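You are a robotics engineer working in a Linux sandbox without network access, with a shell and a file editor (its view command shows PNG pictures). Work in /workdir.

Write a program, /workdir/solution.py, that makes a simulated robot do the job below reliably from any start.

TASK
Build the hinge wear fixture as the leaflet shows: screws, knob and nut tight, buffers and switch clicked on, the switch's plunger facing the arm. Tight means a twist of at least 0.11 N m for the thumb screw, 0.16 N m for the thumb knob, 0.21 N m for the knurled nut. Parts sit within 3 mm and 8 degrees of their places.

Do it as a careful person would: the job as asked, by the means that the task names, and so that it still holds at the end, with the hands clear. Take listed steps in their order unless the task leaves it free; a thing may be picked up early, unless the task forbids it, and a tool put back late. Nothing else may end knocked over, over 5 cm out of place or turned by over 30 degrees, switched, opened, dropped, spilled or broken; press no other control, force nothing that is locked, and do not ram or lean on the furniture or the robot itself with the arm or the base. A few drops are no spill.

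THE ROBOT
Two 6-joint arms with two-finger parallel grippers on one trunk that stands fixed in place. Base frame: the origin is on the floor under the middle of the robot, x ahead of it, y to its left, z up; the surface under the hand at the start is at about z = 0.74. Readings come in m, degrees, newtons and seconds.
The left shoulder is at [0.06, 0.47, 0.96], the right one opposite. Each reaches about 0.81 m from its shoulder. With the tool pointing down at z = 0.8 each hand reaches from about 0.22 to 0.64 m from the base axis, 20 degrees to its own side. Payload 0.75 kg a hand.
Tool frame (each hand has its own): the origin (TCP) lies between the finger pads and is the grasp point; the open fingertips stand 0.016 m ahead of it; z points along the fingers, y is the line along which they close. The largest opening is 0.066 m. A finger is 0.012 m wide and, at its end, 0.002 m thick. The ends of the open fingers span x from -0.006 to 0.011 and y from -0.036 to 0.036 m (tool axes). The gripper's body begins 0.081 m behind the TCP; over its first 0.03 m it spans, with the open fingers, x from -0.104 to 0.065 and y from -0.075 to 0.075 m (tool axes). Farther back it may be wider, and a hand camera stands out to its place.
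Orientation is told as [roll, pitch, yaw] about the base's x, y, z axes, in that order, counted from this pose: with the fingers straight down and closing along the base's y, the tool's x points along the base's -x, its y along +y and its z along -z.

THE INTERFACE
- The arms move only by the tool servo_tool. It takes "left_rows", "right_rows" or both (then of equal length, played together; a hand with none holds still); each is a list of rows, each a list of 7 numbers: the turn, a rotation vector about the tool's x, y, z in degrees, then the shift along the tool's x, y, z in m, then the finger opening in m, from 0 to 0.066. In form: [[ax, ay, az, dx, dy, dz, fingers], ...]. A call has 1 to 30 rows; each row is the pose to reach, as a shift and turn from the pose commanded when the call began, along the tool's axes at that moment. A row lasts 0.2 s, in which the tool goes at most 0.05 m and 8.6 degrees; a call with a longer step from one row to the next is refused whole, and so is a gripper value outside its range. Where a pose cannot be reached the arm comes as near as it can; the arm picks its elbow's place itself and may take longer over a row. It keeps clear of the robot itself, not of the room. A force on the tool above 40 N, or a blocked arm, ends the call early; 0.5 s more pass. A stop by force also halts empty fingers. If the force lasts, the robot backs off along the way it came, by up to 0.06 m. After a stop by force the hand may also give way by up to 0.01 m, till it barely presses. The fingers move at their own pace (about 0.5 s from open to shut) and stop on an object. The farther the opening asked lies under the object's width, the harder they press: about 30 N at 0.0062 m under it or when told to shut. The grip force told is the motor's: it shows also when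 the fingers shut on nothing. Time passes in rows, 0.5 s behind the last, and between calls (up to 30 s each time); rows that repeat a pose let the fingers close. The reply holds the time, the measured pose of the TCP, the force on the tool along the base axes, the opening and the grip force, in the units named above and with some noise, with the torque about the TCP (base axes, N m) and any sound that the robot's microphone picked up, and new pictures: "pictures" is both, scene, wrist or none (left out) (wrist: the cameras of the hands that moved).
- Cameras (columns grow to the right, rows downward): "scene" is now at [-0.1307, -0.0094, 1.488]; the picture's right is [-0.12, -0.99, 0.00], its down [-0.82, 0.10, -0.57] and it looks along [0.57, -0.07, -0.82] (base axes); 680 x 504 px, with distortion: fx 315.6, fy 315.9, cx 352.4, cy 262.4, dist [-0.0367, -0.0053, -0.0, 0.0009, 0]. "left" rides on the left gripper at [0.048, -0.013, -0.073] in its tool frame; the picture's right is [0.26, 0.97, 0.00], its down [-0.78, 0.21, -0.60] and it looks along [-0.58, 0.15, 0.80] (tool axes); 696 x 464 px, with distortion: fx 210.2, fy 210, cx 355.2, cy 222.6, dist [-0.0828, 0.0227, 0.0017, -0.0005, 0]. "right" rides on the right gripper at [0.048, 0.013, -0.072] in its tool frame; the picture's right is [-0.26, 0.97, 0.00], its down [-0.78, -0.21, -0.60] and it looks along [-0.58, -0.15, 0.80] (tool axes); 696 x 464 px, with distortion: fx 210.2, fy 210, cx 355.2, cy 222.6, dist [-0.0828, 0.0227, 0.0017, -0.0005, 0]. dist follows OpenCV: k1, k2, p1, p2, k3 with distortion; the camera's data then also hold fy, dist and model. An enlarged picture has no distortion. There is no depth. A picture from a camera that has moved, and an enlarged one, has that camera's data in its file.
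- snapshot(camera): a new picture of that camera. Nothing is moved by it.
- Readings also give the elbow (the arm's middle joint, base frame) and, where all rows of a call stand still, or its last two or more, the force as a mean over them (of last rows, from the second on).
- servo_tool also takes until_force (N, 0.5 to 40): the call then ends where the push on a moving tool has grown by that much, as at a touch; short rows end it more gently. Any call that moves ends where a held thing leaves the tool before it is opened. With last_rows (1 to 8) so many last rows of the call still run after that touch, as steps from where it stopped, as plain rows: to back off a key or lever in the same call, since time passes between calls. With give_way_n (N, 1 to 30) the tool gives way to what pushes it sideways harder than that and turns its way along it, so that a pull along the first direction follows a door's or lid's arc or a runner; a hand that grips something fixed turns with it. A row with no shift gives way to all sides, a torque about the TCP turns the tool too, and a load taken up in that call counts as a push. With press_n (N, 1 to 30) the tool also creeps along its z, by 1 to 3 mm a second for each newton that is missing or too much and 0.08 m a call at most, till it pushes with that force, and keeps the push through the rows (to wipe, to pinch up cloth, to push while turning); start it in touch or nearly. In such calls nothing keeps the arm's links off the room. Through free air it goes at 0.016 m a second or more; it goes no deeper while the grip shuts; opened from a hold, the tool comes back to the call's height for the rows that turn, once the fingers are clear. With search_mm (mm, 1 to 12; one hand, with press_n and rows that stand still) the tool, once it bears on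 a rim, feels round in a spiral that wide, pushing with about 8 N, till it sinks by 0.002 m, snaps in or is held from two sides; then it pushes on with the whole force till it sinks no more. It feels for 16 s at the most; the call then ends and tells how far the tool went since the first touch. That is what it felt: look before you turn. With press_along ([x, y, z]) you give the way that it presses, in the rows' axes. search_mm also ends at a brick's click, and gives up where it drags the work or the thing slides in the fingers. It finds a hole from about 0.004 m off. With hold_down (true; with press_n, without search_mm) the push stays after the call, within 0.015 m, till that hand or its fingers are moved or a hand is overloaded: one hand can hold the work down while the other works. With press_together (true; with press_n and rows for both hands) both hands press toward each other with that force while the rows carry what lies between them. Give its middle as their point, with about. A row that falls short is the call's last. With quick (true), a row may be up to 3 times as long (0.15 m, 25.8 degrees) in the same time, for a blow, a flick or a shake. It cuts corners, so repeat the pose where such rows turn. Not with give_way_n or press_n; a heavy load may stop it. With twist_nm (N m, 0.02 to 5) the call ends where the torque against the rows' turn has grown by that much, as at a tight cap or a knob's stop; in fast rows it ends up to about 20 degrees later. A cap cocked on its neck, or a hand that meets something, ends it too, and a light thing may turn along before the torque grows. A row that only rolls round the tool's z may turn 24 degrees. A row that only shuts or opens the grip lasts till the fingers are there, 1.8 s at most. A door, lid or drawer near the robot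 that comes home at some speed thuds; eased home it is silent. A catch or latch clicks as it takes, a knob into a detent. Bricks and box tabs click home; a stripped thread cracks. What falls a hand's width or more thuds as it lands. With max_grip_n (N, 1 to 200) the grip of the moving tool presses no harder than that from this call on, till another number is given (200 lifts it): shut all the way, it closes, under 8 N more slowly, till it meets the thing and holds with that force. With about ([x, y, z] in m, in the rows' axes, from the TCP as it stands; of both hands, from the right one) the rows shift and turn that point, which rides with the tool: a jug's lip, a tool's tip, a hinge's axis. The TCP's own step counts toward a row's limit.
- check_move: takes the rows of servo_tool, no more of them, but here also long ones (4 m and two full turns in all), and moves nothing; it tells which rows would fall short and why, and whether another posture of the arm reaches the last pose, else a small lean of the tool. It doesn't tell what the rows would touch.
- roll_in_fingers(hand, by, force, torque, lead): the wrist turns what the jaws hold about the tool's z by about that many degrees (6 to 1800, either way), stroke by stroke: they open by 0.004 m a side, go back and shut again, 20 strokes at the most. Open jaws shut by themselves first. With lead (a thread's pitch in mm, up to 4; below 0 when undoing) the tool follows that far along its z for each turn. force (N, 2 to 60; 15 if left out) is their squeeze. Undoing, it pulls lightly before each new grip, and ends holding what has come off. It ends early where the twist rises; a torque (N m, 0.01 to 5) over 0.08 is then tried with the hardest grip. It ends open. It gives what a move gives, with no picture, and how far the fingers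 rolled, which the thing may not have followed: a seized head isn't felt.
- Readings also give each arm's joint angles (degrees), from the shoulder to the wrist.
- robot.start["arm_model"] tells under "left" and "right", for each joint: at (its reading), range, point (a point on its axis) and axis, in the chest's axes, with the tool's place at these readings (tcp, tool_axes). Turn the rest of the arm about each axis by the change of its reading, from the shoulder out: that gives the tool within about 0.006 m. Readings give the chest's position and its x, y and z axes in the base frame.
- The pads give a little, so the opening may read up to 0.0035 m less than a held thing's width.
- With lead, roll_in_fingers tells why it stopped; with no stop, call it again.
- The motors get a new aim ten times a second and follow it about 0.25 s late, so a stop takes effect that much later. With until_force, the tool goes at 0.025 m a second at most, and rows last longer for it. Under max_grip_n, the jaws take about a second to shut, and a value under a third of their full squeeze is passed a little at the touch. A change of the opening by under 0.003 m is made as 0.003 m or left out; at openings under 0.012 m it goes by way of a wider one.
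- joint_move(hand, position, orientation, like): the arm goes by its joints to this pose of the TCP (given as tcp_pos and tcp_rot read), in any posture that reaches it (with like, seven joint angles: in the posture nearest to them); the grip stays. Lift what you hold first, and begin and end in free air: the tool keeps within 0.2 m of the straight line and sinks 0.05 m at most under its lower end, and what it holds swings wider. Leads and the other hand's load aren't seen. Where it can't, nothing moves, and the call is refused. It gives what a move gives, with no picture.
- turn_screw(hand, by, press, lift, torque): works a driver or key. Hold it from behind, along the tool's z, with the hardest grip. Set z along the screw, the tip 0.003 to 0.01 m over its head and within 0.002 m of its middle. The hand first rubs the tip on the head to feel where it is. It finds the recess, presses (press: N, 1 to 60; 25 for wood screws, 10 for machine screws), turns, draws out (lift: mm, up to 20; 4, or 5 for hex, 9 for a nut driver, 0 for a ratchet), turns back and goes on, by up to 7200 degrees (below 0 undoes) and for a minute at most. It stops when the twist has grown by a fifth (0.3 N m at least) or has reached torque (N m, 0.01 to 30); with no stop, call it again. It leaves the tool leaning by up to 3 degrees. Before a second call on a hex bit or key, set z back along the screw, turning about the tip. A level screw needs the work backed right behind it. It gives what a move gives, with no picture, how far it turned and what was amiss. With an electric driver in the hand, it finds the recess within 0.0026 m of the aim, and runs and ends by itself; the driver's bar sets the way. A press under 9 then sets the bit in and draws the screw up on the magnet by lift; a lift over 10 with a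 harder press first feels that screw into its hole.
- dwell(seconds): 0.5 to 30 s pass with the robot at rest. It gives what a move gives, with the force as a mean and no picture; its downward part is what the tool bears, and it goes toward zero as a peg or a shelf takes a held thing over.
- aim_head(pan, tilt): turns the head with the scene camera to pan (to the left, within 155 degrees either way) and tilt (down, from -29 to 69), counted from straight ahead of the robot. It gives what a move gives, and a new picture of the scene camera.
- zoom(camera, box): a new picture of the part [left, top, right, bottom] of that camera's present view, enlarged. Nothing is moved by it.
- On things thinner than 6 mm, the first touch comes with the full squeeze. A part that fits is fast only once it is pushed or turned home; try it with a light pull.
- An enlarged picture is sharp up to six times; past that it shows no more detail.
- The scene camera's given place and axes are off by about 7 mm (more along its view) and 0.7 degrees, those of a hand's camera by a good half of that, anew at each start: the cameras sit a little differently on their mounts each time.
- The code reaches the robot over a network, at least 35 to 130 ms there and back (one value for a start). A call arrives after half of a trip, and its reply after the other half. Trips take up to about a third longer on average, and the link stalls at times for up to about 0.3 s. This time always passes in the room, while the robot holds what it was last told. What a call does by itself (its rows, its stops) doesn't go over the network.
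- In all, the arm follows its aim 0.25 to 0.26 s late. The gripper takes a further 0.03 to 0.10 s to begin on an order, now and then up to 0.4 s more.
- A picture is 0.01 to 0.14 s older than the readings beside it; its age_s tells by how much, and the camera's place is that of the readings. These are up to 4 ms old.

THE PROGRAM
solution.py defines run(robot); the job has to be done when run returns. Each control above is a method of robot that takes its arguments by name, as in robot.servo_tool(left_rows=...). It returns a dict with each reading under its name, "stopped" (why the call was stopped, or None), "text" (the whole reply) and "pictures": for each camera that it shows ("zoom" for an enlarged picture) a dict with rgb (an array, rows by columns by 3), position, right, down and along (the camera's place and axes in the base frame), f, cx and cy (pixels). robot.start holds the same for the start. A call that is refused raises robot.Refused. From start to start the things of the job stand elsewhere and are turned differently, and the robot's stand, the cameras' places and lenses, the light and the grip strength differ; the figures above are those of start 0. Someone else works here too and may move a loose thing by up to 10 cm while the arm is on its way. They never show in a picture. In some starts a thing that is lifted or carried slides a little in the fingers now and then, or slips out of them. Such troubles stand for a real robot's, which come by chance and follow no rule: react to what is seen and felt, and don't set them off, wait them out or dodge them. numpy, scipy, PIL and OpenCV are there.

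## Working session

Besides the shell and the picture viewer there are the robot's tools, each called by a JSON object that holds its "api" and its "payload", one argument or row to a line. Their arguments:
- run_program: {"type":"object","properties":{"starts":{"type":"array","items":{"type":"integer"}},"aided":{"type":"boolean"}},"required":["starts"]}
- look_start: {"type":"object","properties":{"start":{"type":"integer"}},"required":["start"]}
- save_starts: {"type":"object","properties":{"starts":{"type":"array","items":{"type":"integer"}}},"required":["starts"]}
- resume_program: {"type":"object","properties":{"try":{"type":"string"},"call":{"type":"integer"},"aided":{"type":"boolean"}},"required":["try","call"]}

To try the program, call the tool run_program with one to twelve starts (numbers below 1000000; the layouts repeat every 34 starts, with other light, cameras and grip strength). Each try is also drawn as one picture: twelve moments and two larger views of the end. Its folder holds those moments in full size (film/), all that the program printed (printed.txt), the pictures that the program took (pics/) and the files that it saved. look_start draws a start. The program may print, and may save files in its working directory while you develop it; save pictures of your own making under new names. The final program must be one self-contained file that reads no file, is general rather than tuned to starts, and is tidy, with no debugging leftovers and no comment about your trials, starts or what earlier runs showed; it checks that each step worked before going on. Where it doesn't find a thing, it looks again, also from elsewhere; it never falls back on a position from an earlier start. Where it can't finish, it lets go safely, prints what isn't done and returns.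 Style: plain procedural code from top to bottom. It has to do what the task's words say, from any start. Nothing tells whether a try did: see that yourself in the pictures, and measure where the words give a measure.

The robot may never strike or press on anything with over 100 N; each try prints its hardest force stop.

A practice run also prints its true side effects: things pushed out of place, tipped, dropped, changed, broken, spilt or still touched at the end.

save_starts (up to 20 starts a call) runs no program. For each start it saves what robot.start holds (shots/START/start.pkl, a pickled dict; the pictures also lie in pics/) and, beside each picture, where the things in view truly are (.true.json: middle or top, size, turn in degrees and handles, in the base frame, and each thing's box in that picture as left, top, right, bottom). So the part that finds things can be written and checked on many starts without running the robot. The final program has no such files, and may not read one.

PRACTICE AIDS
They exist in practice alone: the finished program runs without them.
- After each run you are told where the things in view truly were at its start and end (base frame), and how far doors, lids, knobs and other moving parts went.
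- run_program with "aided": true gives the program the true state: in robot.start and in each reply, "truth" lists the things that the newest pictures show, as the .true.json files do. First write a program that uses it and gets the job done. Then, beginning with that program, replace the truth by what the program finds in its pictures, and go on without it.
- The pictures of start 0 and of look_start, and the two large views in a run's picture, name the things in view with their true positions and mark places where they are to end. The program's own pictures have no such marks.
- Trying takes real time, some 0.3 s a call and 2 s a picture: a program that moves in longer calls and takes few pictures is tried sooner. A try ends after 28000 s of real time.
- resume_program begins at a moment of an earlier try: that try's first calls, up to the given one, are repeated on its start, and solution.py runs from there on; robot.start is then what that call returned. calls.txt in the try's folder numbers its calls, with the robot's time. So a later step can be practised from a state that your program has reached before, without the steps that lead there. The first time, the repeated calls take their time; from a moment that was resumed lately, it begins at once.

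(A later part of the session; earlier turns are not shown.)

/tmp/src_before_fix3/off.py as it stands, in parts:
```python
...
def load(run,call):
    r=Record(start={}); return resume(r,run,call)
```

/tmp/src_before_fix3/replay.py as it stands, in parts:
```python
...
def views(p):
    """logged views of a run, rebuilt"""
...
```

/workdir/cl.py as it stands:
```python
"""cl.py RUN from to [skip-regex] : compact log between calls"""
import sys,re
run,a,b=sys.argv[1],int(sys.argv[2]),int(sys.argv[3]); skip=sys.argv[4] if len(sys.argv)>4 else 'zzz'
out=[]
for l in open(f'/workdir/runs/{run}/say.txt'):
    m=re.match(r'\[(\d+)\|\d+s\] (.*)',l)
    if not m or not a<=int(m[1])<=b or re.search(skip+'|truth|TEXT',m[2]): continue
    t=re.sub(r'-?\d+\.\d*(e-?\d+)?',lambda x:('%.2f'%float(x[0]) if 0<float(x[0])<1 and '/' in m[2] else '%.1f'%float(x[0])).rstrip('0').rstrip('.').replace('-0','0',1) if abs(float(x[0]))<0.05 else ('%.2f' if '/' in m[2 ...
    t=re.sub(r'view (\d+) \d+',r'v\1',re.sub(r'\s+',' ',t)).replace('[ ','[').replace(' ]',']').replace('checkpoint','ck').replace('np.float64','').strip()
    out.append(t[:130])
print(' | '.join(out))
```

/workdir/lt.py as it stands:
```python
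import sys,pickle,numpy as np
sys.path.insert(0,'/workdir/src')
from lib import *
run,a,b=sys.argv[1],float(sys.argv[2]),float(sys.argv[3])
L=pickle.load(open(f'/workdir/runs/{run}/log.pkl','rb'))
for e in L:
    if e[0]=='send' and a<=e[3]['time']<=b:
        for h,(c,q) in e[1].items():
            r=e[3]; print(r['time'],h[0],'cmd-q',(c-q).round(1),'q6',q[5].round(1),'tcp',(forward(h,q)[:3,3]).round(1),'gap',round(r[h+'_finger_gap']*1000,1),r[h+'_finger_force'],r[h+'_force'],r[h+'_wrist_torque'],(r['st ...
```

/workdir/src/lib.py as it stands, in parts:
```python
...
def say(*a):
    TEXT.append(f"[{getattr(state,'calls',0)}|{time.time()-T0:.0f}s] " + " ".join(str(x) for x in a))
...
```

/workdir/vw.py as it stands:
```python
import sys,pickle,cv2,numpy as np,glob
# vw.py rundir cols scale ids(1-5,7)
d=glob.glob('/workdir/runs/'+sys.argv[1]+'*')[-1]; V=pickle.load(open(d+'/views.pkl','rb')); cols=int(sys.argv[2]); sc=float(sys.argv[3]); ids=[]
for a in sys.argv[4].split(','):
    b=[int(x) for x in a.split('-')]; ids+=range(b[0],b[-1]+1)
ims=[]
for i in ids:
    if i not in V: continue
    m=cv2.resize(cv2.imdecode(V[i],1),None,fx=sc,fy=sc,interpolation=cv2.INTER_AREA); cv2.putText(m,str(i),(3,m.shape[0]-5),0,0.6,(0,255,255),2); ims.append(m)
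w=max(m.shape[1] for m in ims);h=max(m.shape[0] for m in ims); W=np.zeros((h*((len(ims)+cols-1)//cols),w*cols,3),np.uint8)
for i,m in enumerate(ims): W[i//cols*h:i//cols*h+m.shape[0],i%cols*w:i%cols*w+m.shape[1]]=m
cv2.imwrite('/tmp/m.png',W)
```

{"api": "run_program", "payload": {
  "starts": [15,9,35,36,39,40,41,44,45,47,48,52],
  "aided": true
}}

```text
start 15: the program ran to its end; ended at 2207 s after 1225 calls; force stops 0; side effects: none; picture: runs/039_start15/film.png
truly, at the start (base frame, m): hinge fixture middle [0.455, -0.05, 0.775], turned -90.0 degrees; pin bracket middle [0.481, 0.181, 0.782], turned -161.0 degrees; thrust washer middle [0.307, 0.35, 0.758], turned -94.0 degrees; thrust bearing middle [0.364, 0.212, 0.755], turned 83.0 degrees; door arm middle [0.268, 0.013, 0.772], turned -83.0 degrees; flanged bush middle [0.387, 0.47, 0.749], turned 94.0 degrees; spacer sleeve middle [0.579, 0.159, 0.75], turned 48.0 degrees; top washer middle [0.303, 0.29, 0.758], turned -94.0 degrees; black load disc middle [0.411, -0.32, 0.746], turned 96.0 degrees; silver load disc middle [0.417, -0.603, 0.746], turned -166.0 degrees; gold load disc middle [0.673, -0.398, 0.746], turned 67.0 degrees; thumb screw middle [0.489, 0.322, 0.749], turned -98.0 degrees; thumb screw middle [0.233, 0.195, 0.749], turned 30.0 degrees; thumb knob middle [0.56, 0.301, 0.748], turned -24.0 degrees; knurled nut middle [0.339, -0.506, 0.748], turned -76.0 degrees; count switch middle [0.299, -0.302, 0.753], turned -102.0 degrees
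truly, at the end (base frame, m): hinge fixture middle [0.408, -0.033, 0.775], turned -91.0 degrees; pin bracket middle [0.41, 0.063, 0.822], turned -91.0 degrees; thrust washer middle [0.409, 0.041, 0.787], turned -170.0 degrees; thrust bearing middle [0.409, 0.041, 0.796], turned 52.0 degrees; door arm middle [0.408, -0.045, 0.836], turned -92.0 degrees; flanged bush middle [0.41, 0.041, 0.814], turned 21.0 degrees; spacer sleeve middle [0.41, 0.041, 0.833], turned -89.0 degrees; top washer middle [0.41, 0.041, 0.845], turned -53.0 degrees; black load disc middle [0.406, -0.12, 0.821], turned 138.0 degrees; silver load disc middle [0.406, -0.12, 0.833], turned -33.0 degrees; gold load disc middle [0.406, -0.12, 0.845], turned -159.0 degrees; thumb screw middle [0.391, 0.09, 0.787], turned 13.0 degrees; thumb screw middle [0.431, 0.089, 0.787], turned 34.0 degrees; thumb knob middle [0.409, 0.041, 0.856], turned -148.0 degrees; knurled nut middle [0.406, -0.12, 0.859], turned -65.0 degrees; count switch middle [0.455, -0.054, 0.8], turned -91.0 degrees

start 9: the program ran to its end; ended at 2405 s after 1304 calls; force stops 0; side effects: none; picture: runs/039_start9/film.png
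truly, at the start (base frame, m): hinge fixture middle [0.505, -0.05, 0.775], turned -90.0 degrees; pin bracket middle [0.658, 0.202, 0.782], turned 139.0 degrees; thrust washer middle [0.382, 0.328, 0.758], turned -91.0 degrees; thrust bearing middle [0.534, 0.351, 0.747], turned 119.0 degrees; door arm middle [0.368, -0.079, 0.772], turned -76.0 degrees; flanged bush middle [0.491, 0.28, 0.749], turned 8.0 degrees; spacer sleeve middle [0.333, 0.098, 0.75], turned 157.0 degrees; top washer middle [0.381, 0.268, 0.758], turned -91.0 degrees; black load disc middle [0.447, -0.303, 0.746], turned -27.0 degrees; silver load disc middle [0.614, -0.282, 0.746], turned 156.0 degrees; gold load disc middle [0.438, -0.44, 0.746], turned -129.0 degrees; thumb screw middle [0.32, 0.29, 0.749], turned 174.0 degrees; thumb screw middle [0.319, 0.417, 0.749], turned -147.0 degrees; thumb knob middle [0.536, 0.191, 0.748], turned -93.0 degrees; knurled nut middle [0.345, -0.239, 0.748], turned -173.0 degrees; count switch middle [0.586, -0.397, 0.753], turned 106.0 degrees
truly, at the end (base frame, m): hinge fixture middle [0.405, -0.04, 0.775], turned -91.0 degrees; pin bracket middle [0.406, 0.056, 0.822], turned -91.0 degrees; thrust washer middle [0.405, 0.034, 0.787], turned 179.0 degrees; thrust bearing middle [0.406, 0.035, 0.796], turned 34.0 degrees; door arm middle [0.405, -0.051, 0.836], turned -91.0 degrees; flanged bush middle [0.406, 0.034, 0.814], turned -159.0 degrees; spacer sleeve middle [0.406, 0.034, 0.833], turned 65.0 degrees; top washer middle [0.406, 0.034, 0.845], turned -49.0 degrees; black load disc middle [0.402, -0.126, 0.821], turned 166.0 degrees; silver load disc middle [0.403, -0.126, 0.833], turned -56.0 degrees; gold load disc middle [0.403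, -0.125, 0.845], turned -99.0 degrees; thumb screw middle [0.386, 0.083, 0.787], turned -157.0 degrees; thumb screw middle [0.426, 0.082, 0.787], turned 16.0 degrees; thumb knob middle [0.405, 0.034, 0.856], turned 107.0 degrees; knurled nut middle [0.403, -0.125, 0.859], turned -132.0 degrees; count switch middle [0.451, -0.061, 0.8], turned -91.0 degrees
Setback: the door arm does not sit on its seat

start 35: the program ran to its end; ended at 1625 s after 909 calls; force stops 1, the hardest at 40 N; side effects: none; picture: runs/039_start35/film.png
truly, at the start (base frame, m): hinge fixture middle [0.626, 0.077, 0.775], turned -87.0 degrees; pin bracket middle [0.642, 0.309, 0.782], turned 110.0 degrees; thrust washer middle [0.424, 0.499, 0.758], turned -93.0 degrees; thrust bearing middle [0.345, 0.247, 0.747], turned 54.0 degrees; door arm middle [0.42, 0.1, 0.772], turned -92.0 degrees; flanged bush middle [0.617, 0.584, 0.749], turned 109.0 degrees; spacer sleeve middle [0.474, 0.155, 0.75], turned -1.0 degrees; top washer middle [0.421, 0.44, 0.758], turned -93.0 degrees; black load disc middle [0.51, -0.352, 0.746], turned -85.0 degrees; silver load disc middle [0.368, -0.113, 0.746], turned -173.0 degrees; gold load disc middle [0.685, -0.301, 0.746], turned 178.0 degrees; thumb screw middle [0.377, 0.405, 0.749], turned 13.0 degrees; thumb screw middle [0.545, 0.505, 0.749], turned -32.0 degrees; thumb knob middle [0.504, 0.091, 0.748], turned -40.0 degrees; knurled nut middle [0.485, 0.034, 0.748], turned -106.0 degrees; count switch middle [0.571, -0.156, 0.753], turned -128.0 degrees
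truly, at the end (base frame, m): hinge fixture middle [0.404, 0.045, 0.775], turned -92.0 degrees; pin bracket middle [0.408, 0.142, 0.822], turned -93.0 degrees; thrust washer middle [0.407, 0.12, 0.787], turned 133.0 degrees; thrust bearing middle [0.407, 0.12, 0.796], turned 156.0 degrees; door arm middle [0.403, 0.035, 0.836], turned -92.0 degrees; flanged bush middle [0.407, 0.12, 0.814], turned 79.0 degrees; spacer sleeve middle [0.408, 0.12, 0.833], turned 19.0 degrees; top washer middle [0.412, 0.428, 0.754], turned 22.0 degrees; black load disc middle [0.51, -0.352, 0.746], turned -85.0 degrees; silver load disc middle [0.38, -0.164, 0.746], turned -143.0 degrees; gold load disc middle [0.685, -0.301, 0.746], turned 178.0 degrees; thumb screw middle [0.43, 0.167, 0.787], turned 15.0 degrees; thumb screw middle [0.39, 0.169, 0.787], turned -159.0 degrees; thumb knob middle [0.543, 0.276, 0.748], turned -40.0 degrees; knurled nut middle [0.5, -0.164, 0.748], turned -150.0 degrees; count switch middle [0.561, -0.204, 0.753], turned -151.0 degrees
Setback: the thrust washer is not in the fingers
Setback: the fingers do not get round the top washer
Setback: the top washer is not where it was
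Setback: the top washer is not where it was
Setback: the top washer is not where it was
Not done: top washer, knob, black disc, silver disc, gold disc, nut, switch, first buffer, second buffer

start 36: the program ran to its end; ended at 2285 s after 1279 calls; force stops 0; side effects: none; picture: runs/039_start36/film.png
truly, at the start (base frame, m): hinge fixture middle [0.589, 0.049, 0.775], turned -95.0 degrees; pin bracket middle [0.521, 0.291, 0.782], turned 161.0 degrees; thrust washer middle [0.373, 0.445, 0.758], turned -87.0 degrees; thrust bearing middle [0.636, 0.329, 0.747], turned 110.0 degrees; door arm middle [0.381, 0.179, 0.772], turned -13.0 degrees; flanged bush middle [0.498, 0.381, 0.749], turned -98.0 degrees; spacer sleeve middle [0.563, 0.361, 0.75], turned 126.0 degrees; top washer middle [0.376, 0.386, 0.758], turned -87.0 degrees; black load disc middle [0.571, -0.411, 0.746], turned 73.0 degrees; silver load disc middle [0.312, -0.212, 0.746], turned -45.0 degrees; gold load disc middle [0.376, -0.133, 0.746], turned 137.0 degrees; thumb screw middle [0.455, 0.027, 0.749], turned 55.0 degrees; thumb screw middle [0.303, 0.471, 0.749], turned 60.0 degrees; thumb knob middle [0.394, -0.016, 0.748], turned 90.0 degrees; knurled nut middle [0.531, -0.254, 0.748], turned -30.0 degrees; count switch middle [0.331, -0.296, 0.753], turned 88.0 degrees
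truly, at the end (base frame, m): hinge fixture middle [0.398, 0.037, 0.775], turned -91.0 degrees; pin bracket middle [0.399, 0.134, 0.822], turned -91.0 degrees; thrust washer middle [0.399, 0.112, 0.787], turned -161.0 degrees; thrust bearing middle [0.399, 0.112, 0.796], turned -9.0 degrees; door arm middle [0.398, 0.025, 0.836], turned -91.0 degrees; flanged bush middle [0.4, 0.111, 0.814], turned 21.0 degrees; spacer sleeve middle [0.4, 0.111, 0.833], turned 50.0 degrees; top washer middle [0.4, 0.112, 0.845], turned -85.0 degrees; black load disc middle [0.396, -0.05, 0.821], turned 161.0 degrees; silver load disc middle [0.396, -0.05, 0.833], turned 117.0 degrees; gold load disc middle [0.396, -0.05, 0.845], turned -45.0 degrees; thumb screw middle [0.419, 0.16, 0.787], turned -41.0 degrees; thumb screw middle [0.379, 0.16, 0.787], turned -136.0 degrees; thumb knob middle [0.399, 0.112, 0.856], turned -35.0 degrees; knurled nut middle [0.396, -0.05, 0.859], turned -36.0 degrees; count switch middle [0.445, 0.017, 0.8], turned -91.0 degrees

start 39: the program ran to its end; ended at 2311 s after 1282 calls; force stops 0; side effects: none; picture: runs/039_start39/film.png
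truly, at the start (base frame, m): hinge fixture middle [0.505, 0.0, 0.775], turned -90.0 degrees; pin bracket middle [0.536, 0.248, 0.782], turned -73.0 degrees; thrust washer middle [0.376, 0.403, 0.758], turned -90.0 degrees; thrust bearing middle [0.688, 0.252, 0.747], turned -93.0 degrees; door arm middle [0.378, -0.006, 0.772], turned 100.0 degrees; flanged bush middle [0.516, 0.336, 0.749], turned 4.0 degrees; spacer sleeve middle [0.316, 0.2, 0.75], turned -91.0 degrees; top washer middle [0.377, 0.343, 0.758], turned -90.0 degrees; black load disc middle [0.36, -0.187, 0.746], turned 130.0 degrees; silver load disc middle [0.523, -0.507, 0.746], turned 37.0 degrees; gold load disc middle [0.633, -0.226, 0.746], turned 53.0 degrees; thumb screw middle [0.308, 0.023, 0.749], turned -134.0 degrees; thumb screw middle [0.63, 0.181, 0.749], turned 57.0 degrees; thumb knob middle [0.634, -0.066, 0.748], turned -73.0 degrees; knurled nut middle [0.622, -0.15, 0.748], turned 40.0 degrees; count switch middle [0.449, -0.359, 0.753], turned 47.0 degrees
truly, at the end (base frame, m): hinge fixture middle [0.433, 0.003, 0.775], turned -91.0 degrees; pin bracket middle [0.435, 0.1, 0.822], turned -92.0 degrees; thrust washer middle [0.435, 0.077, 0.787], turned -14.0 degrees; thrust bearing middle [0.435, 0.077, 0.796], turned -65.0 degrees; door arm middle [0.433, -0.008, 0.836], turned -92.0 degrees; flanged bush middle [0.435, 0.077, 0.814], turned 65.0 degrees; spacer sleeve middle [0.435, 0.077, 0.833], turned 61.0 degrees; top washer middle [0.435, 0.077, 0.845], turned -111.0 degrees; black load disc middle [0.43, -0.083, 0.821], turned -76.0 degrees; silver load disc middle [0.43, -0.083, 0.833], turned 5.0 degrees; gold load disc middle [0.43, -0.083, 0.845],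 turned -70.0 degrees; thumb screw middle [0.416, 0.126, 0.787], turned -180.0 degrees; thumb screw middle [0.456, 0.125, 0.787], turned 6.0 degrees; thumb knob middle [0.435, 0.078, 0.856], turned -7.0 degrees; knurled nut middle [0.43, -0.083, 0.859], turned 27.0 degrees; count switch middle [0.479, -0.018, 0.8], turned -91.0 degrees
Setback: stopped in row 7 (left hand): the held thing left the tool; the commanded pose is now the measured one

start 40: the program ran to its end; ended at 2203 s after 1246 calls; force stops 0; side effects: none; picture: runs/039_start40/film.png
truly, at the start (base frame, m): hinge fixture middle [0.555, 0.0, 0.775], turned -90.0 degrees; pin bracket middle [0.69, 0.229, 0.782], turned -76.0 degrees; thrust washer middle [0.414, 0.404, 0.758], turned -94.0 degrees; thrust bearing middle [0.543, 0.222, 0.747], turned 148.0 degrees; door arm middle [0.376, -0.07, 0.772], turned -99.0 degrees; flanged bush middle [0.621, 0.286, 0.749], turned 62.0 degrees; spacer sleeve middle [0.345, 0.337, 0.75], turned 96.0 degrees; top washer middle [0.409, 0.344, 0.758], turned -94.0 degrees; black load disc middle [0.592, -0.295, 0.746], turned -113.0 degrees; silver load disc middle [0.564, -0.45, 0.746], turned 142.0 degrees; gold load disc middle [0.466, -0.313, 0.746], turned 60.0 degrees; thumb screw middle [0.567, 0.325, 0.749], turned -100.0 degrees; thumb screw middle [0.335, 0.161, 0.749], turned 50.0 degrees; thumb knob middle [0.445, -0.095, 0.748], turned -89.0 degrees; knurled nut middle [0.631, -0.214, 0.748], turned 128.0 degrees; count switch middle [0.479, -0.451, 0.753], turned 111.0 degrees
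truly, at the end (base frame, m): hinge fixture middle [0.421, 0.002, 0.775], turned -91.0 degrees; pin bracket middle [0.424, 0.099, 0.822], turned -92.0 degrees; thrust washer middle [0.423, 0.078, 0.787], turned 129.0 degrees; thrust bearing middle [0.423, 0.077, 0.796], turned 146.0 degrees; door arm middle [0.422, -0.008, 0.836], turned -92.0 degrees; flanged bush middle [0.424, 0.077, 0.814], turned 20.0 degrees; spacer sleeve middle [0.424, 0.077, 0.833], turned 109.0 degrees; top washer middle [0.424, 0.077, 0.845], turned -144.0 degrees; black load disc middle [0.418, -0.083, 0.821], turned 139.0 degrees; silver load disc middle [0.418, -0.083, 0.833], turned 94.0 degrees; gold load disc middle [0.419, -0.083, 0.845], turned 128.0 degrees; thumb screw middle [0.404, 0.126, 0.787], turned 165.0 degrees; thumb screw middle [0.444, 0.125, 0.787], turned 29.0 degrees; thumb knob middle [0.423, 0.077, 0.856], turned -177.0 degrees; knurled nut middle [0.419, -0.083, 0.859], turned 48.0 degrees; count switch middle [0.468, -0.019, 0.8], turned -91.0 degrees

start 41: the program ran to its end; ended at 2855 s after 1533 calls; force stops 1, the hardest at 40 N; side effects: none; picture: runs/039_start41/film.png
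truly, at the start (base frame, m): hinge fixture middle [0.571, 0.05, 0.775], turned 102.0 degrees; pin bracket middle [0.579, 0.307, 0.782], turned 103.0 degrees; thrust washer middle [0.357, 0.51, 0.758], turned -92.0 degrees; thrust bearing middle [0.34, 0.575, 0.747], turned -164.0 degrees; door arm middle [0.388, 0.141, 0.772], turned 109.0 degrees; flanged bush middle [0.581, 0.47, 0.749], turned 62.0 degrees; spacer sleeve middle [0.288, 0.454, 0.75], turned -24.0 degrees; top washer middle [0.354, 0.45, 0.758], turned -92.0 degrees; black load disc middle [0.403, -0.15, 0.746], turned 100.0 degrees; silver load disc middle [0.609, -0.171, 0.746], turned 56.0 degrees; gold load disc middle [0.324, -0.085, 0.746], turned -42.0 degrees; thumb screw middle [0.314, 0.377, 0.754], turned 82.0 degrees; thumb screw middle [0.291, 0.061, 0.749], turned 89.0 degrees; thumb knob middle [0.487, 0.411, 0.748], turned -80.0 degrees; knurled nut middle [0.549, -0.292, 0.748], turned 57.0 degrees; count switch middle [0.478, -0.305, 0.753], turned 144.0 degrees
truly, at the end (base frame, m): hinge fixture middle [0.415, 0.051, 0.775], turned 93.0 degrees; pin bracket middle [0.42, -0.046, 0.822], turned 93.0 degrees; thrust washer middle [0.418, -0.024, 0.787], turned -85.0 degrees; thrust bearing middle [0.419, -0.024, 0.796], turned 88.0 degrees; door arm middle [0.414, 0.062, 0.836], turned 93.0 degrees; flanged bush middle [0.418, -0.023, 0.814], turned -6.0 degrees; spacer sleeve middle [0.418, -0.024, 0.833], turned 160.0 degrees; top washer middle [0.418, -0.024, 0.845], turned -16.0 degrees; black load disc middle [0.41, 0.137, 0.821], turned 93.0 degrees; silver load disc middle [0.41, 0.137, 0.833], turned 148.0 degrees; gold load disc middle [0.41, 0.137, 0.845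], turned 164.0 degrees; thumb screw middle [0.442, -0.071, 0.787], turned 57.0 degrees; thumb screw middle [0.402, -0.073, 0.787], turned -63.0 degrees; thumb knob middle [0.419, -0.024, 0.856], turned 124.0 degrees; knurled nut middle [0.411, 0.137, 0.859], turned -18.0 degrees; count switch middle [0.367, 0.068, 0.8], turned 93.0 degrees
Setback: the bracket does not sit on its seat
Setback: the second screw is not where it was
Setback: stopped in row 3 (left hand): the held thing left the tool; the commanded pose is now the measured one
Setback: stopped in row 4 (left hand): the force on the tool passed its limit at 40 N (the readings are from after the stop); the commanded pose is now the measured one
Setback: stopped in row 5 (left hand): the held thing left the tool; the commanded pose is now the measured one

start 44: the program ran to its end; ended at 2378 s after 1331 calls; force stops 0; side effects: none; picture: runs/039_start44/film.png
truly, at the start (base frame, m): hinge fixture middle [0.555, 0.0, 0.775], turned -90.0 degrees; pin bracket middle [0.675, 0.398, 0.782], turned -162.0 degrees; thrust washer middle [0.426, 0.388, 0.758], turned -88.0 degrees; thrust bearing middle [0.392, 0.505, 0.747], turned -4.0 degrees; door arm middle [0.407, 0.04, 0.772], turned 67.0 degrees; flanged bush middle [0.549, 0.458, 0.749], turned -78.0 degrees; spacer sleeve middle [0.361, 0.188, 0.75], turned 49.0 degrees; top washer middle [0.428, 0.328, 0.758], turned -88.0 degrees; black load disc middle [0.391, -0.466, 0.746], turned 38.0 degrees; silver load disc middle [0.479, -0.237, 0.746], turned 38.0 degrees; gold load disc middle [0.646, -0.268, 0.746], turned -71.0 degrees; thumb screw middle [0.636, 0.206, 0.749], turned -132.0 degrees; thumb screw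 middle [0.351, 0.427, 0.749], turned 13.0 degrees; thumb knob middle [0.692, 0.311, 0.748], turned -137.0 degrees; knurled nut middle [0.482, -0.329, 0.748], turned 75.0 degrees; count switch middle [0.585, -0.203, 0.753], turned -98.0 degrees
truly, at the end (base frame, m): hinge fixture middle [0.422, 0.0, 0.775], turned -90.0 degrees; pin bracket middle [0.422, 0.097, 0.822], turned -90.0 degrees; thrust washer middle [0.422, 0.075, 0.787], turned -45.0 degrees; thrust bearing middle [0.422, 0.075, 0.796], turned -81.0 degrees; door arm middle [0.421, -0.011, 0.836], turned -90.0 degrees; flanged bush middle [0.422, 0.074, 0.814], turned 8.0 degrees; spacer sleeve middle [0.422, 0.075, 0.833], turned 121.0 degrees; black load disc middle [0.421, -0.086, 0.821], turned 21.0 degrees; silver load disc middle [0.42, -0.086, 0.833], turned 5.0 degrees; gold load disc middle [0.421, -0.086, 0.845], turned -71.0 degrees; thumb screw middle [0.442, 0.123, 0.787], turned 42.0 degrees; thumb screw middle [0.402, 0.123, 0.787], turned 6.0 degrees; thumb knob middle [0.422, 0.075, 0.856], turned -151.0 degrees; knurled nut middle [0.421, -0.086, 0.859], turned 41.0 degrees; count switch middle [0.469, -0.02, 0.8], turned -90.0 degrees; stop buffer middle [0.372, -0.128, 0.807], turned -6.0 degrees
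Setback: the bracket does not sit on its seat

start 45: the program ran to its end; ended at 2465 s after 1406 calls; force stops 0; side effects: none; picture: runs/039_start45/film.png
truly, at the start (base frame, m): hinge fixture middle [0.555, 0.0, 0.775], turned -90.0 degrees; pin bracket middle [0.693, 0.225, 0.782], turned 157.0 degrees; thrust washer middle [0.424, 0.405, 0.758], turned -88.0 degrees; thrust bearing middle [0.406, 0.167, 0.747], turned -98.0 degrees; door arm middle [0.398, -0.013, 0.772], turned -69.0 degrees; flanged bush middle [0.607, 0.349, 0.749], turned 153.0 degrees; spacer sleeve middle [0.6, 0.265, 0.75], turned -141.0 degrees; top washer middle [0.425, 0.345, 0.758], turned -88.0 degrees; black load disc middle [0.43, -0.278, 0.746], turned 92.0 degrees; silver load disc middle [0.545, -0.289, 0.746], turned -174.0 degrees; gold load disc middle [0.645, -0.426, 0.746], turned -112.0 degrees; thumb screw middle [0.362, 0.469, 0.749], turned -172.0 degrees; thumb screw middle [0.411, 0.461, 0.749], turned 12.0 degrees; thumb knob middle [0.357, 0.252, 0.748], turned 43.0 degrees; knurled nut middle [0.544, -0.211, 0.748], turned 98.0 degrees; count switch middle [0.418, -0.18, 0.753], turned 61.0 degrees
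truly, at the end (base frame, m): hinge fixture middle [0.419, -0.003, 0.775], turned -92.0 degrees; pin bracket middle [0.421, 0.094, 0.822], turned -92.0 degrees; thrust washer middle [0.42, 0.071, 0.787], turned -163.0 degrees; thrust bearing middle [0.421, 0.071, 0.796], turned -47.0 degrees; door arm middle [0.418, -0.014, 0.836], turned -92.0 degrees; flanged bush middle [0.421, 0.071, 0.814], turned -75.0 degrees; spacer sleeve middle [0.421, 0.072, 0.833], turned 34.0 degrees; top washer middle [0.421, 0.072, 0.845], turned -61.0 degrees; black load disc middle [0.415, -0.089, 0.821], turned 102.0 degrees; silver load disc middle [0.416, -0.089, 0.833], turned 2.0 degrees; gold load disc middle [0.416, -0.089, 0.845], turned -26.0 degrees; thumb screw middle [0.402, 0.121, 0.787], turned -24.0 degrees; thumb screw middle [0.442, 0.12, 0.787], turned 49.0 degrees; thumb knob middle [0.42, 0.072, 0.856], turned 123.0 degrees; knurled nut middle [0.416, -0.089, 0.859], turned 6.0 degrees; count switch middle [0.465, -0.024, 0.8], turned -91.0 degrees
Setback: the sleeve is not where it was
Setback: the fingers miss the nut

start 47: the program ran to its end; ended at 2265 s after 1314 calls; force stops 0; side effects: none; picture: runs/039_start47/film.png
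truly, at the start (base frame, m): hinge fixture middle [0.605, -0.05, 0.775], turned -90.0 degrees; pin bracket middle [0.706, 0.181, 0.782], turned -4.0 degrees; thrust washer middle [0.444, 0.352, 0.758], turned -84.0 degrees; thrust bearing middle [0.507, 0.266, 0.755], turned 63.0 degrees; door arm middle [0.436, -0.051, 0.772], turned 101.0 degrees; flanged bush middle [0.476, 0.089, 0.749], turned 69.0 degrees; spacer sleeve middle [0.579, 0.166, 0.75], turned -141.0 degrees; top washer middle [0.45, 0.293, 0.758], turned -84.0 degrees; black load disc middle [0.528, -0.276, 0.746], turned -37.0 degrees; silver load disc middle [0.612, -0.386, 0.746], turned -120.0 degrees; gold load disc middle [0.692, -0.323, 0.746], turned 77.0 degrees; thumb screw middle [0.386, 0.187, 0.749], turned -107.0 degrees; thumb knob middle [0.528, 0.368, 0.751], turned -18.0 degrees; knurled nut middle [0.571, -0.457, 0.748], turned 46.0 degrees; count switch middle [0.408, -0.203, 0.753], turned 55.0 degrees; stop buffer middle [0.499, -0.449, 0.751], turned -145.0 degrees
truly, at the end (base frame, m): hinge fixture middle [0.45, -0.027, 0.775], turned -92.0 degrees; pin bracket middle [0.453, 0.07, 0.822], turned -92.0 degrees; thrust washer middle [0.453, 0.048, 0.787], turned -163.0 degrees; thrust bearing middle [0.453, 0.048, 0.796], turned -118.0 degrees; door arm middle [0.45, -0.038, 0.836], turned -93.0 degrees; flanged bush middle [0.453, 0.048, 0.814], turned -70.0 degrees; spacer sleeve middle [0.453, 0.048, 0.833], turned -114.0 degrees; top washer middle [0.453, 0.048, 0.845], turned 95.0 degrees; black load disc middle [0.445, -0.113, 0.821], turned -131.0 degrees; silver load disc middle [0.446, -0.114, 0.833], turned -63.0 degrees; gold load disc middle [0.446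, -0.113, 0.845], turned 73.0 degrees; thumb screw middle [0.474, 0.095, 0.787], turned 62.0 degrees; thumb screw middle [0.434, 0.097, 0.787], turned -154.0 degrees; thumb knob middle [0.452, 0.048, 0.856], turned -68.0 degrees; knurled nut middle [0.446, -0.113, 0.859], turned 66.0 degrees; count switch middle [0.496, -0.049, 0.8], turned -92.0 degrees
Setback: the bracket does not sit on its seat

start 48: the program ran to its end; ended at 2391 s after 1327 calls; force stops 0; side effects: none; picture: runs/039_start48/film.png
truly, at the start (base frame, m): hinge fixture middle [0.501, 0.076, 0.775], turned 92.0 degrees; pin bracket middle [0.583, 0.321, 0.782], turned -59.0 degrees; thrust washer middle [0.327, 0.491, 0.758], turned -89.0 degrees; thrust bearing middle [0.327, 0.589, 0.747], turned -155.0 degrees; door arm middle [0.339, 0.125, 0.772], turned -85.0 degrees; flanged bush middle [0.523, 0.413, 0.749], turned 63.0 degrees; spacer sleeve middle [0.456, 0.443, 0.75], turned -42.0 degrees; top washer middle [0.329, 0.431, 0.758], turned -89.0 degrees; black load disc middle [0.375, -0.219, 0.746], turned -176.0 degrees; silver load disc middle [0.56, -0.136, 0.746], turned 129.0 degrees; gold load disc middle [0.301, -0.269, 0.746], turned -130.0 degrees; thumb screw middle [0.28, 0.17, 0.749], turned -165.0 degrees; thumb screw middle [0.455, 0.279, 0.749], turned -62.0 degrees; thumb knob middle [0.548, 0.471, 0.748], turned 130.0 degrees; knurled nut middle [0.432, -0.342, 0.748], turned 142.0 degrees; count switch middle [0.359, -0.088, 0.753], turned -165.0 degrees
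truly, at the end (base frame, m): hinge fixture middle [0.398, 0.083, 0.775], turned 94.0 degrees; pin bracket middle [0.404, -0.014, 0.822], turned 94.0 degrees; thrust washer middle [0.402, 0.007, 0.787], turned -24.0 degrees; thrust bearing middle [0.402, 0.008, 0.796], turned -138.0 degrees; door arm middle [0.397, 0.094, 0.836], turned 93.0 degrees; flanged bush middle [0.402, 0.008, 0.814], turned 70.0 degrees; spacer sleeve middle [0.402, 0.008, 0.833], turned 155.0 degrees; top washer middle [0.402, 0.008, 0.845], turned -11.0 degrees; black load disc middle [0.393, 0.169, 0.821], turned -72.0 degrees; silver load disc middle [0.393, 0.168, 0.833], turned -137.0 degrees; gold load disc middle [0.393, 0.169, 0.845], turned 172.0 degrees; thumb screw middle [0.426, -0.039, 0.787], turned 153.0 degrees; thumb screw middle [0.386, -0.041, 0.787], turned 98.0 degrees; thumb knob middle [0.402, 0.008, 0.856], turned 20.0 degrees; knurled nut middle [0.393, 0.169, 0.859], turned -80.0 degrees; count switch middle [0.35, 0.1, 0.8], turned 94.0 degrees
Setback: stopped in row 6 (right hand): the held thing left the tool; the commanded pose is now the measured one

start 52: the program ran to its end; ended at 2313 s after 1274 calls; force stops 0; side effects: none; picture: runs/039_start52/film.png
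truly, at the start (base frame, m): hinge fixture middle [0.562, 0.057, 0.775], turned -78.0 degrees; pin bracket middle [0.464, 0.284, 0.782], turned -25.0 degrees; thrust washer middle [0.362, 0.552, 0.758], turned -91.0 degrees; thrust bearing middle [0.324, 0.241, 0.747], turned -35.0 degrees; door arm middle [0.337, 0.061, 0.772], turned 83.0 degrees; flanged bush middle [0.402, 0.63, 0.749], turned 60.0 degrees; spacer sleeve middle [0.372, 0.272, 0.75], turned -134.0 degrees; top washer middle [0.361, 0.492, 0.758], turned -91.0 degrees; black load disc middle [0.552, -0.408, 0.746], turned 177.0 degrees; silver load disc middle [0.603, -0.159, 0.746], turned 90.0 degrees; gold load disc middle [0.672, -0.269, 0.746], turned 3.0 degrees; thumb screw middle [0.428, 0.564, 0.757], turned 78.0 degrees; thumb screw middle [0.615, 0.386, 0.749], turned -55.0 degrees; thumb knob middle [0.685, 0.321, 0.748], turned 146.0 degrees; knurled nut middle [0.404, -0.074, 0.748], turned -156.0 degrees; count switch middle [0.355, -0.174, 0.753], turned 27.0 degrees
truly, at the end (base frame, m): hinge fixture middle [0.418, 0.055, 0.775], turned -91.0 degrees; pin bracket middle [0.418, 0.152, 0.822], turned -91.0 degrees; thrust washer middle [0.417, 0.131, 0.787], turned -16.0 degrees; thrust bearing middle [0.418, 0.131, 0.796], turned 39.0 degrees; door arm middle [0.417, 0.044, 0.836], turned -91.0 degrees; flanged bush middle [0.418, 0.13, 0.814], turned 66.0 degrees; spacer sleeve middle [0.418, 0.13, 0.833], turned -42.0 degrees; top washer middle [0.418, 0.13, 0.845], turned -125.0 degrees; black load disc middle [0.416, -0.031, 0.821], turned 144.0 degrees; silver load disc middle [0.416, -0.031, 0.833], turned 35.0 degrees; gold load disc middle [0.415, -0.031,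 0.845], turned 32.0 degrees; thumb screw middle [0.399, 0.178, 0.787], turned -45.0 degrees; thumb screw middle [0.439, 0.178, 0.787], turned 41.0 degrees; thumb knob middle [0.418, 0.13, 0.856], turned 124.0 degrees; knurled nut middle [0.416, -0.031, 0.859], turned -30.0 degrees; count switch middle [0.464, 0.035, 0.8], turned -91.0 degrees
```

```bash
cd /workdir; python odd.py 039 | fold -w 230
```

```text
039_start15 [164, 151, 186, 45, 43, 41, 70, 37, 42, 84, 40, 38, 44, 80, 52, 59, 44] 
    71 missing ['bracket'] weak [] odd [] | 110 missing ['bracket'] weak [] odd [] | 120 missing ['bracket'] weak [] odd []
039_start35 [289, 154, 127, 64, 36, 39, 69, 57] 
    331 STOP | 579 SB the thrust washer is not in the fingers | 830 2 goes sleeve | 838 v137 spot top washer 0.61/191 | 853 SB the fingers do not get round the top was | 870 v141 spot top washer 0.45/47 | 870 SB the top washer is 
not where it was | 887 v143 spot top washer 0.53/78 | 887 SB the top washer is not where it was | 904 v145 spot top washer 0.52/60 | 904 SB the top washer is not where it was
039_start36 [246, 181, 130, 37, 44, 39, 94, 30, 34, 82, 42, 35, 33, 98, 59, 46, 44] 
    463 v73 spot second screw 0.59/199 | 612 slip [0, -4, 0, 0, 0, 2] | 764 v113 check bush 0.37/123
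039_start39 [267, 156, 166, 57, 43, 43, 37, 32, 36, 91, 48, 34, 30, 84, 51, 52, 50] 
    79 SB stopped in row 7 (left hand): the held t
039_start40 [255, 140, 134, 49, 34, 46, 76, 34, 38, 88, 42, 43, 31, 86, 51, 51, 43] 
    676 v103 hold bush 0.32/239
039_start41 [299, 135, 211, 61, 44, 35, 83, 33, 40, 96, 80, 34, 72, 127, 52, 46, 80] 
    233 SB the bracket does not sit on its seat | 317 fixture moved [-3.0, 2.0] | 462 v84 spot second screw 0.00/180 | 462 SB the second screw is not where it was | 656 SB stopped in row 3 (left hand): the held t | 1052 STOP | 105
3 SB stopped in row 4 (left hand): the force  | 1112 2 goes black disc  | 1169 SB stopped in row 5 (left hand): the held t | 1218 2 goes gold disc  | 1290 2 goes nut 
039_start44 [280, 164, 152, 49, 40, 42, 100, 32, 38, 88, 36, 34, 32, 94, 49, 48, 48] 
    219 SB the bracket does not sit on its seat | 258 slip [0, -7, 1, 6, 0, 2]
039_start45 [223, 147, 169, 41, 109, 43, 98, 81, 34, 78, 38, 31, 43, 131, 45, 43, 47] 
    419 v77 spot second screw 0.61/196 | 684 3 goes bearing | 826 press36 | 834 v123 spot sleeve 0.00/197 | 834 SB the sleeve is not where it was | 906 2 goes sleeve | 1216 SB the fingers miss the nut
039_start47 [308, 165, 152, 37, 37, 45, 45, 40, 39, 105, 36, 38, 37, 88, 49, 44, 44] 
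    246 SB the bracket does not sit on its seat | 504 v92 spot second screw 0.60/194 | 756 v121 hold bush 0.33/273 | 760 v122 hold bush 0.45/274
039_start48 [221, 157, 233, 41, 38, 37, 43, 33, 30, 104, 68, 48, 37, 89, 46, 55, 42] 
    83 slip [0, 0, 0, -1, 0, 5] | 260 v58 spot first screw 0.60/188 | 448 v74 spot second screw 0.57/193 | 737 v103 hold bush 0.44/273 | 951 SB stopped in row 6 (right hand): the held 
039_start52 [256, 119, 161, 49, 36, 40, 70, 32, 36, 90, 38, 41, 41, 99, 58, 50, 53] 
    154 slip [0, -5, 0, 0, 0, 1] | 290 v63 spot first screw 0.60/204 | 375 v65 check first screw 0.57/153 | 428 v78 spot second screw 0.57/203 | 819 slip [0, 0, 0, 1, 0, 5]
039_start9 [194, 151, 125, 41, 36, 167, 68, 45, 42, 84, 39, 40, 33, 76, 60, 48, 50] 
    345 v56 check first screw 0.56/181 | 376 v65 spot second screw 0.53/204 | 470 v67 check second screw 0.60/184 | 601 slip [0, -1, 0, -3, 0, 7] | 621 2 goes door arm | 639 SB the door arm does not sit on its seat
```

```bash
cd /workdir; python cl.py 039_start35 800 909 'zzz' | fold -w 220 | head -40
```

```text
down 13 [1.1 0 22.2] [-0.9, 2.3, 19.6] | down 17.2 [1.2 0.1 22.2] [1.0, 1.3, 10.9] | down 17.2 [0.5 -0.2 22.0] [-0.4, 2.2, 12.4] | down 17.0 [0.5 -0.2 22.0] [2.8, -0.9, 13.2] | down 17.0 [-0.1 0.5 21.9] [3.8, -2.8, 13.9]
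 | down 16.9 [0.7 -0.2 22.1] [3.1, -1.7, 14.9] | down 17.1 [-0.2 0.8 22.0] [2.3, -1.7, 11.9] | down 17.0 [0.2 0 21.9] [-0.7, 1.1, 10.2] | down 16.9 [0.3 0.1 22.0] [-4.3, 4.7, 8.7] | lookout 0 70 from vertical 16.0 cost 4
.0 | v132 hold sleeve 0.96/224 | hold gap 16.8 turn [0 -0.8 0] shift [0 0 -0.4] | v133 seat fixture 0.98/301 | fixture [0.1 0 0.1] [0.1 0 0] | v134 seat bracket 0.95/259 | base [-0.8 -0.2 0.8] strain 1.4 | settle [-0.3 -
0.2 0.8] | down 37 [-0.7 0.2 39.4] [3.0, -2.8, 9.0] | down 29 [0.6 1.1 29.9] [1.6, -1.1, 3.3] | down 21 [0.6 0.7 20.7] [-0.5, 0, 3.3] | down 13 [0.1 1.0 12.3] [-1.1, 1.6, 2.7] | down 5 [0.4 0.9 5.5] [0.5, -2.2, 3.5] | do
wn -3 [1.4 0.1 -2.0] [4.5, -2.9, 6.8] | ck on sleeve 830 | v135 seat fixture 0.96/312 | fixture [0 0 -0.2] [0 0 0.1] | v136 check sleeve 0.99/105 | check sleeve [0 -0.1 0.1 0 0.8 -1.7] | ck put sleeve 835 | ck mounted sl
eeve 835 | route top washer left final tilt 10.0 10.0 grip [0 0 3.0] costs [2.8 0.8 0] | v137 spot top washer 0.61/191 | spot [-2.9 1.9 -1.5] [16.5 1.4 0] at [403.5 432.3 16.2] 17.0 | route top washer left final tilt 9.0
 10.0 grip [0 0 3.0] costs [3.3 0.8 0] | v138 spot top washer 0.79/185 | spot [-0.8 -2.5 -4.3] [6.8 -0.3 -0.2] at [402.7 429.8 11.9] 23.0 | v139 spot top washer 0.67/192 | spot [-0.3 0 -1.3] [-1.1 0.7 0.3] at [402.4 429.
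8 10.5] 22.0 | settle [1.8 -1.4 7.2] | settle [2.1 -1.2 7.2] | settle [2.5 -1.5 6.8] | settle [2.5 -1.1 6.7] | settle [2.7 -1.0 6.7] | SETBACK the fingers do not get round the top washer | ck setback 853 | view 140 table
; missing [] weak [] odd [('top washer', 47, 24)] | goal [0 0 -90.0 400.0 40.0 0] 0.3 now [0 0 -92.0 403.4 47.0 0] 0.8 | route top washer left final tilt 13.0 60.0 grip [0 0 3.0] costs [0.8 4.9 0] | v141 spot top washer 
0.45/47 | SETBACK the top washer is not where it was | ck setback 870 | view 142 table; missing [] weak [] odd [('top washer', 46, 24)] | goal [0 0 -90.0 400.0 40.0 0] 0.3 now [0 0 -92.0 403.4 47.0 0] 0.8 | route top was
her left final tilt 14.0 60.0 grip [0 0 3.0] costs [0.5 4.8 0] | v143 spot top washer 0.53/78 | SETBACK the top washer is not where it was | ck setback 887 | view 144 table; missing [] weak [] odd [('top washer', 46, 24)
] | goal [0 0 -90.0 400.0 40.0 0] 0.3 now [0 0 -92.0 403.4 47.0 0] 0.8 | route top washer left final tilt 6.0 40.0 grip [0 0 3.0] costs [1.1 3.7 0] | v145 spot top washer 0.52/60 | SETBACK the top washer is not where it 
was | ck setback 904 | end
```

```bash
cd /workdir; python cl.py 039_start35 318 345 'settle|down' | fold -w 220; echo; python cl.py 039_start35 568 600 | fold -w 220;  python vw.py 039_start35 3 0.6 137,138,139,141,143,145
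```

```text
v68 hold first screw 0.94/147 | hold gap 17.5 turn [0.1 0.4 -0.3] shift [-0.1 -0.1 -0.1] | ck fetched first screw 319 | lookout 0 40 from vertical 50.0 cost 3.6 | v69 hold first screw 0.88/152 | hold gap 17.5 turn [0 -0.
4 0.1] shift [1.3 -0.1 2.0] | v70 seat fixture 0.93/347 | fixture [-1.1 0.4 1.0] [0 -0.1 -0.2] | v71 seat bracket 0.72/410 | base [1.6 0.7 1.2] strain 2.7 | STOPPED stopped in row 3 (left hand): the force on the tool pas
sed its limit at 40 N (the readings are from after the stop); the c | ck on first screw 333 | v72 seat fixture 0.94/327 | fixture [0.9 0.3 0] [-0.1 0 -0.1] | v73 check first screw 0.98/170 | check first screw [0.2 0.2 0.
1 0.5 -1.6 4.4] | ck put first screw 338 | tighten left -150 -60 | v74 spot first screw 0.64/197 | spot [-0.9 -1.0 -0.7] [0.2 -0.2 0] at [425.8 169.5 52.6] 0 | at [0.3 0.5 22.5]

v86 seat fixture 1.00/316 | fixture [0.4 -1.1 0.1] [-0.1 -0.1 -0.1] | v87 check second screw 0.69/182 | check second screw [0.1 -0.1 0 -0.9 0.8 -0.8] | ck mounted second screw 570 | route thrust washer left final tilt 10
.0 10.0 grip [0 0 7.0] costs [0.1 5.5 0] | v88 spot thrust washer 0.93/196 | spot [-2.5 2.1 -0.2] [0 0 0] at [417.0 503.4 17.8] 0 | v89 spot thrust washer 0.96/273 | spot [0.3 0 -0.1] [0 0 0] at [417.3 503.4 17.7] 0 | se
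ttle [-0.1 -0.2 0.2] | SETBACK the thrust washer is not in the fingers | ck setback 579 | view 90 table; missing [] weak [] odd [] | goal [0 0 -90.0 400.0 40.0 0] 0.3 now [0 0 -92.0 403.4 47.1 0] 0.8 | route thrust washe
r left final tilt 0 0 grip [0 0 7.0] costs [0.1 5.7 0] | v91 spot thrust washer 0.93/230 | spot [-2.4 1.6 0.4] [0 0 0] at [416.2 502.3 18.1] 0 | v92 spot thrust washer 0.95/299 | spot [0 0 -0.2] [0 0 0] at [416.2 502.3 1
7.9] 0 | settle [-0.1 -0.6 -0.2]
```

View /tmp/m.png

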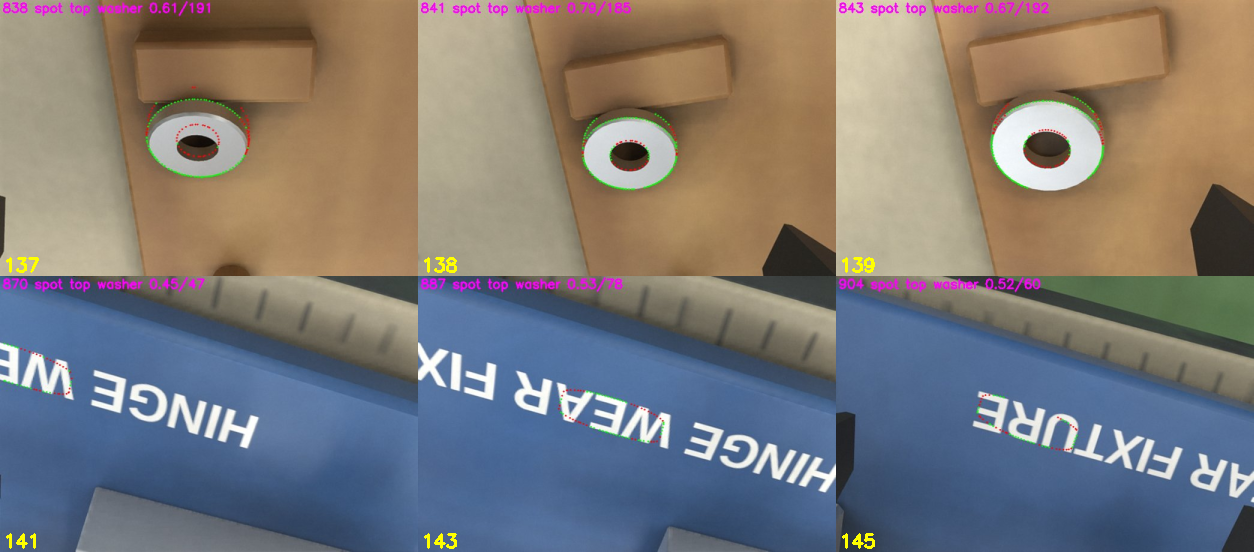

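```bash
cd /workdir; grep "table;" runs/039_start35/say.txt | cut -c1-150; python - <<'E'
import pickle,cv2,numpy as np,re
V=pickle.load(open('/workdir/runs/039_start35/views.pkl','rb'))
ids=[int(x) for x in re.findall(r'view (\d+) table',open('/workdir/runs/039_start35/say.txt').read())]
ims=[cv2.resize(cv2.imdecode(V[k],1)[380:560,200:480],None,fx=1.5,fy=1.5) for k in ids[:6]]
for i,k in zip(ims,ids): cv2.putText(i,str(k),(4,20),0,.7,(255,0,255),2)
b=[cv2.resize(cv2.imdecode(V[k],1),(420,270)) for k in (88,91,93)]
cv2.imwrite('/tmp/m.png',np.vstack([np.hstack(ims[:3]),np.hstack(ims[3:6]),np.hstack(b)]))
E
python lt.py 039_start35 $(awk '$1==574{print $2}' runs/039_start35/calls.txt) $(awk '$1==584{print $2}' runs/039_start35/calls.txt); python lt.py 039_start35 $(awk '$1==326{print $2}' runs/039_start35/calls.txt) $(awk '$1==334{print $2}' runs/039_start35/calls.txt); python cl.py 039_start35 324 334
```

```text
[68|434s] view 23 table; missing [] weak [] odd []
[211|754s] view 48 table; missing [] weak [] odd []
[262|912s] view 53 table; missing [] weak [] odd []
[593|1691s] view 90 table; missing [] weak [] odd []
[867|2266s] view 140 table; missing [] weak [] odd [('top washer', 47, 24)]
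[884|2312s] view 142 table; missing [] weak [] odd [('top washer', 46, 24)]
[901|2353s] view 144 table; missing [] weak [] odd [('top washer', 46, 24)]
1106.2 l cmd-q [ 0.1 -0.4  0.5  0.6 -0.5 -0.4] q6 -116.2 tcp [422.8 500.   56.1] gap 65.3 0.1 [2.6, -0.2, 3.4] [-0.05, 0.26, 0.1] 
1107.6 l cmd-q [ 0.1 -0.3  0.3  0.  -0.3  0.2] q6 -117.3 tcp [423.  501.1  47.9] gap 43.6 0.1 [2.8, 0.3, 4.3] [-0.02, 0.27, 0.1] 
1109.2 l cmd-q [ 0.  -0.1  0.   0.2 -0.1 -0.3] q6 -117.8 tcp [421.8 501.3  30.3] gap 43.6 0.1 [3.4, 0.0, 4.1] [-0.01, 0.25, 0.1] 
1110.5 l cmd-q [ 0.  -0.3 -0.1  0.2 -0.  -0.4] q6 -117.7 tcp [421.1 501.2  29.2] gap 37.0 30.8 [3.3, 0.4, 3.4] [0.01, 0.32, 0.0] 
1112.4 l cmd-q [ 0.1 -1.7 -0.8 -0.3  0.1  0.6] q6 -116.0 tcp [419.8 500.3  64.7] gap 37.0 30.7 [-1.6, -0.1, -8.3] [0.02, -0.24, -0.08] 
1113.4 l cmd-q [ 0.  -0.9 -0.3  0.  -0.   0. ] q6 -116.0 tcp [419.8 500.2  64.7] gap 37.0 30.7 [2.4, 0.0, -2.9] [0.03, -0.29, -0.07] 
1114.8 l cmd-q [ 0.  -0.9 -0.3  0.1 -0.  -0. ] q6 -116.0 tcp [419.8 500.2  64.7] gap 45.9 0.1 [2.1, -0.2, -3.0] [0.02, -0.24, -0.11] 
1116.7 l cmd-q [ 0.  -1.6 -0.6 -0.4 -0.   0.3] q6 -114.3 tcp [419.5 500.3 101.2] gap 45.9 0.1 [0.0, 0.7, -7.4] [0.05, -0.25, -0.1] 
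1122.0 l cmd-q [ 0.3 -0.8 -0.9 -0.2 -0.1  0.3] q6 7.0 tcp [299.2 499.2 310.3] gap 45.9 0.2 [-0.1, 0.1, -4.7] [0.08, -0.2, 0.0] 
580.0 l cmd-q [ 0.1 -0.4 -0.1 -0.2 -0.   0.1] q6 131.9 tcp [438.9 165.5  94.3] gap 17.5 31.2 [2.7, -0.8, 2.9] [-0.06, 0.28, -0.11] 
581.2 l cmd-q [ 0.1 -0.6 -0.6 -0.1 -0.3  0.2] q6 132.3 tcp [439.  165.5  86. ] gap 17.5 31.1 [-13.4, 5.7, 3.1] [-0.07, 0.15, -0.05] 
582.6 l cmd-q [ 0.1 -2.5  0.1 -0.3  0.1 -0.1] q6 131.8 tcp [439.6 165.8  92.5] gap 17.5 31.5 [6.8, -3.2, -7.1] [-0.07, -0.17, 0.16] 
584.5 l cmd-q [ 0.1 -0.3 -0.  -0.2 -0.1 -0.2] q6 132.7 tcp [439.6 165.4  86.8] gap 17.5 31.3 [2.1, -0.4, 3.8] [-0.06, 0.24, -0.1] 
585.7 l cmd-q [ 0.1 -0.6 -0.5 -0.3 -0.2  0.2] q6 132.7 tcp [439.9 165.8  77.7] gap 17.5 30.3 [-13.2, 4.5, 3.3] [-0.06, 0.19, -0.04] 
586.7 l cmd-q [ 0.2 -0.2  0.3 -0.6 -0.7  0.4] q6 132.8 tcp [439.5 165.7  76.2] gap 17.5 30.9 [8.5, -2.2, -1.3] [0.12, 0.15, -0.18] stopped in row 3 (le
588.5 l cmd-q [-0.  -1.3 -0.3 -0.3  0.1  0. ] q6 132.9 tcp [439.4 165.8  76.6] gap 17.5 30.7 [-3.5, 0.2, -1.2] [0.07, -0.26, 0.1] 
589.7 l cmd-q [-0.  -1.4 -0.3 -0.3  0.1 -0.1] q6 133.0 tcp [439.4 165.8  76.5] gap 25.7 0.0 [10.6, -4.5, -3.6] [-0.01, 0.14, -0.12] 
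v70 seat fixture 0.93/347 | fixture [-1.1 0.4 1.0] [0 -0.1 -0.2] | v71 seat bracket 0.72/410 | base [1.6 0.7 1.2] strain 2.7 | settle [-0.8 -0.1 0] | settle [-0.1 -0.4 0.8] | down 7 [-0.1 0.3 6.8] [-13.2, 4.5, 3.3] | STOPPED stopped in row 3 (left hand): the force on the tool passed its limit at 40 N (the readings are from after the stop); the c | down 1.5 [-0.3 0.3 5.5] [-2.6, 0.9, -2.3] | ck on first screw 333
```

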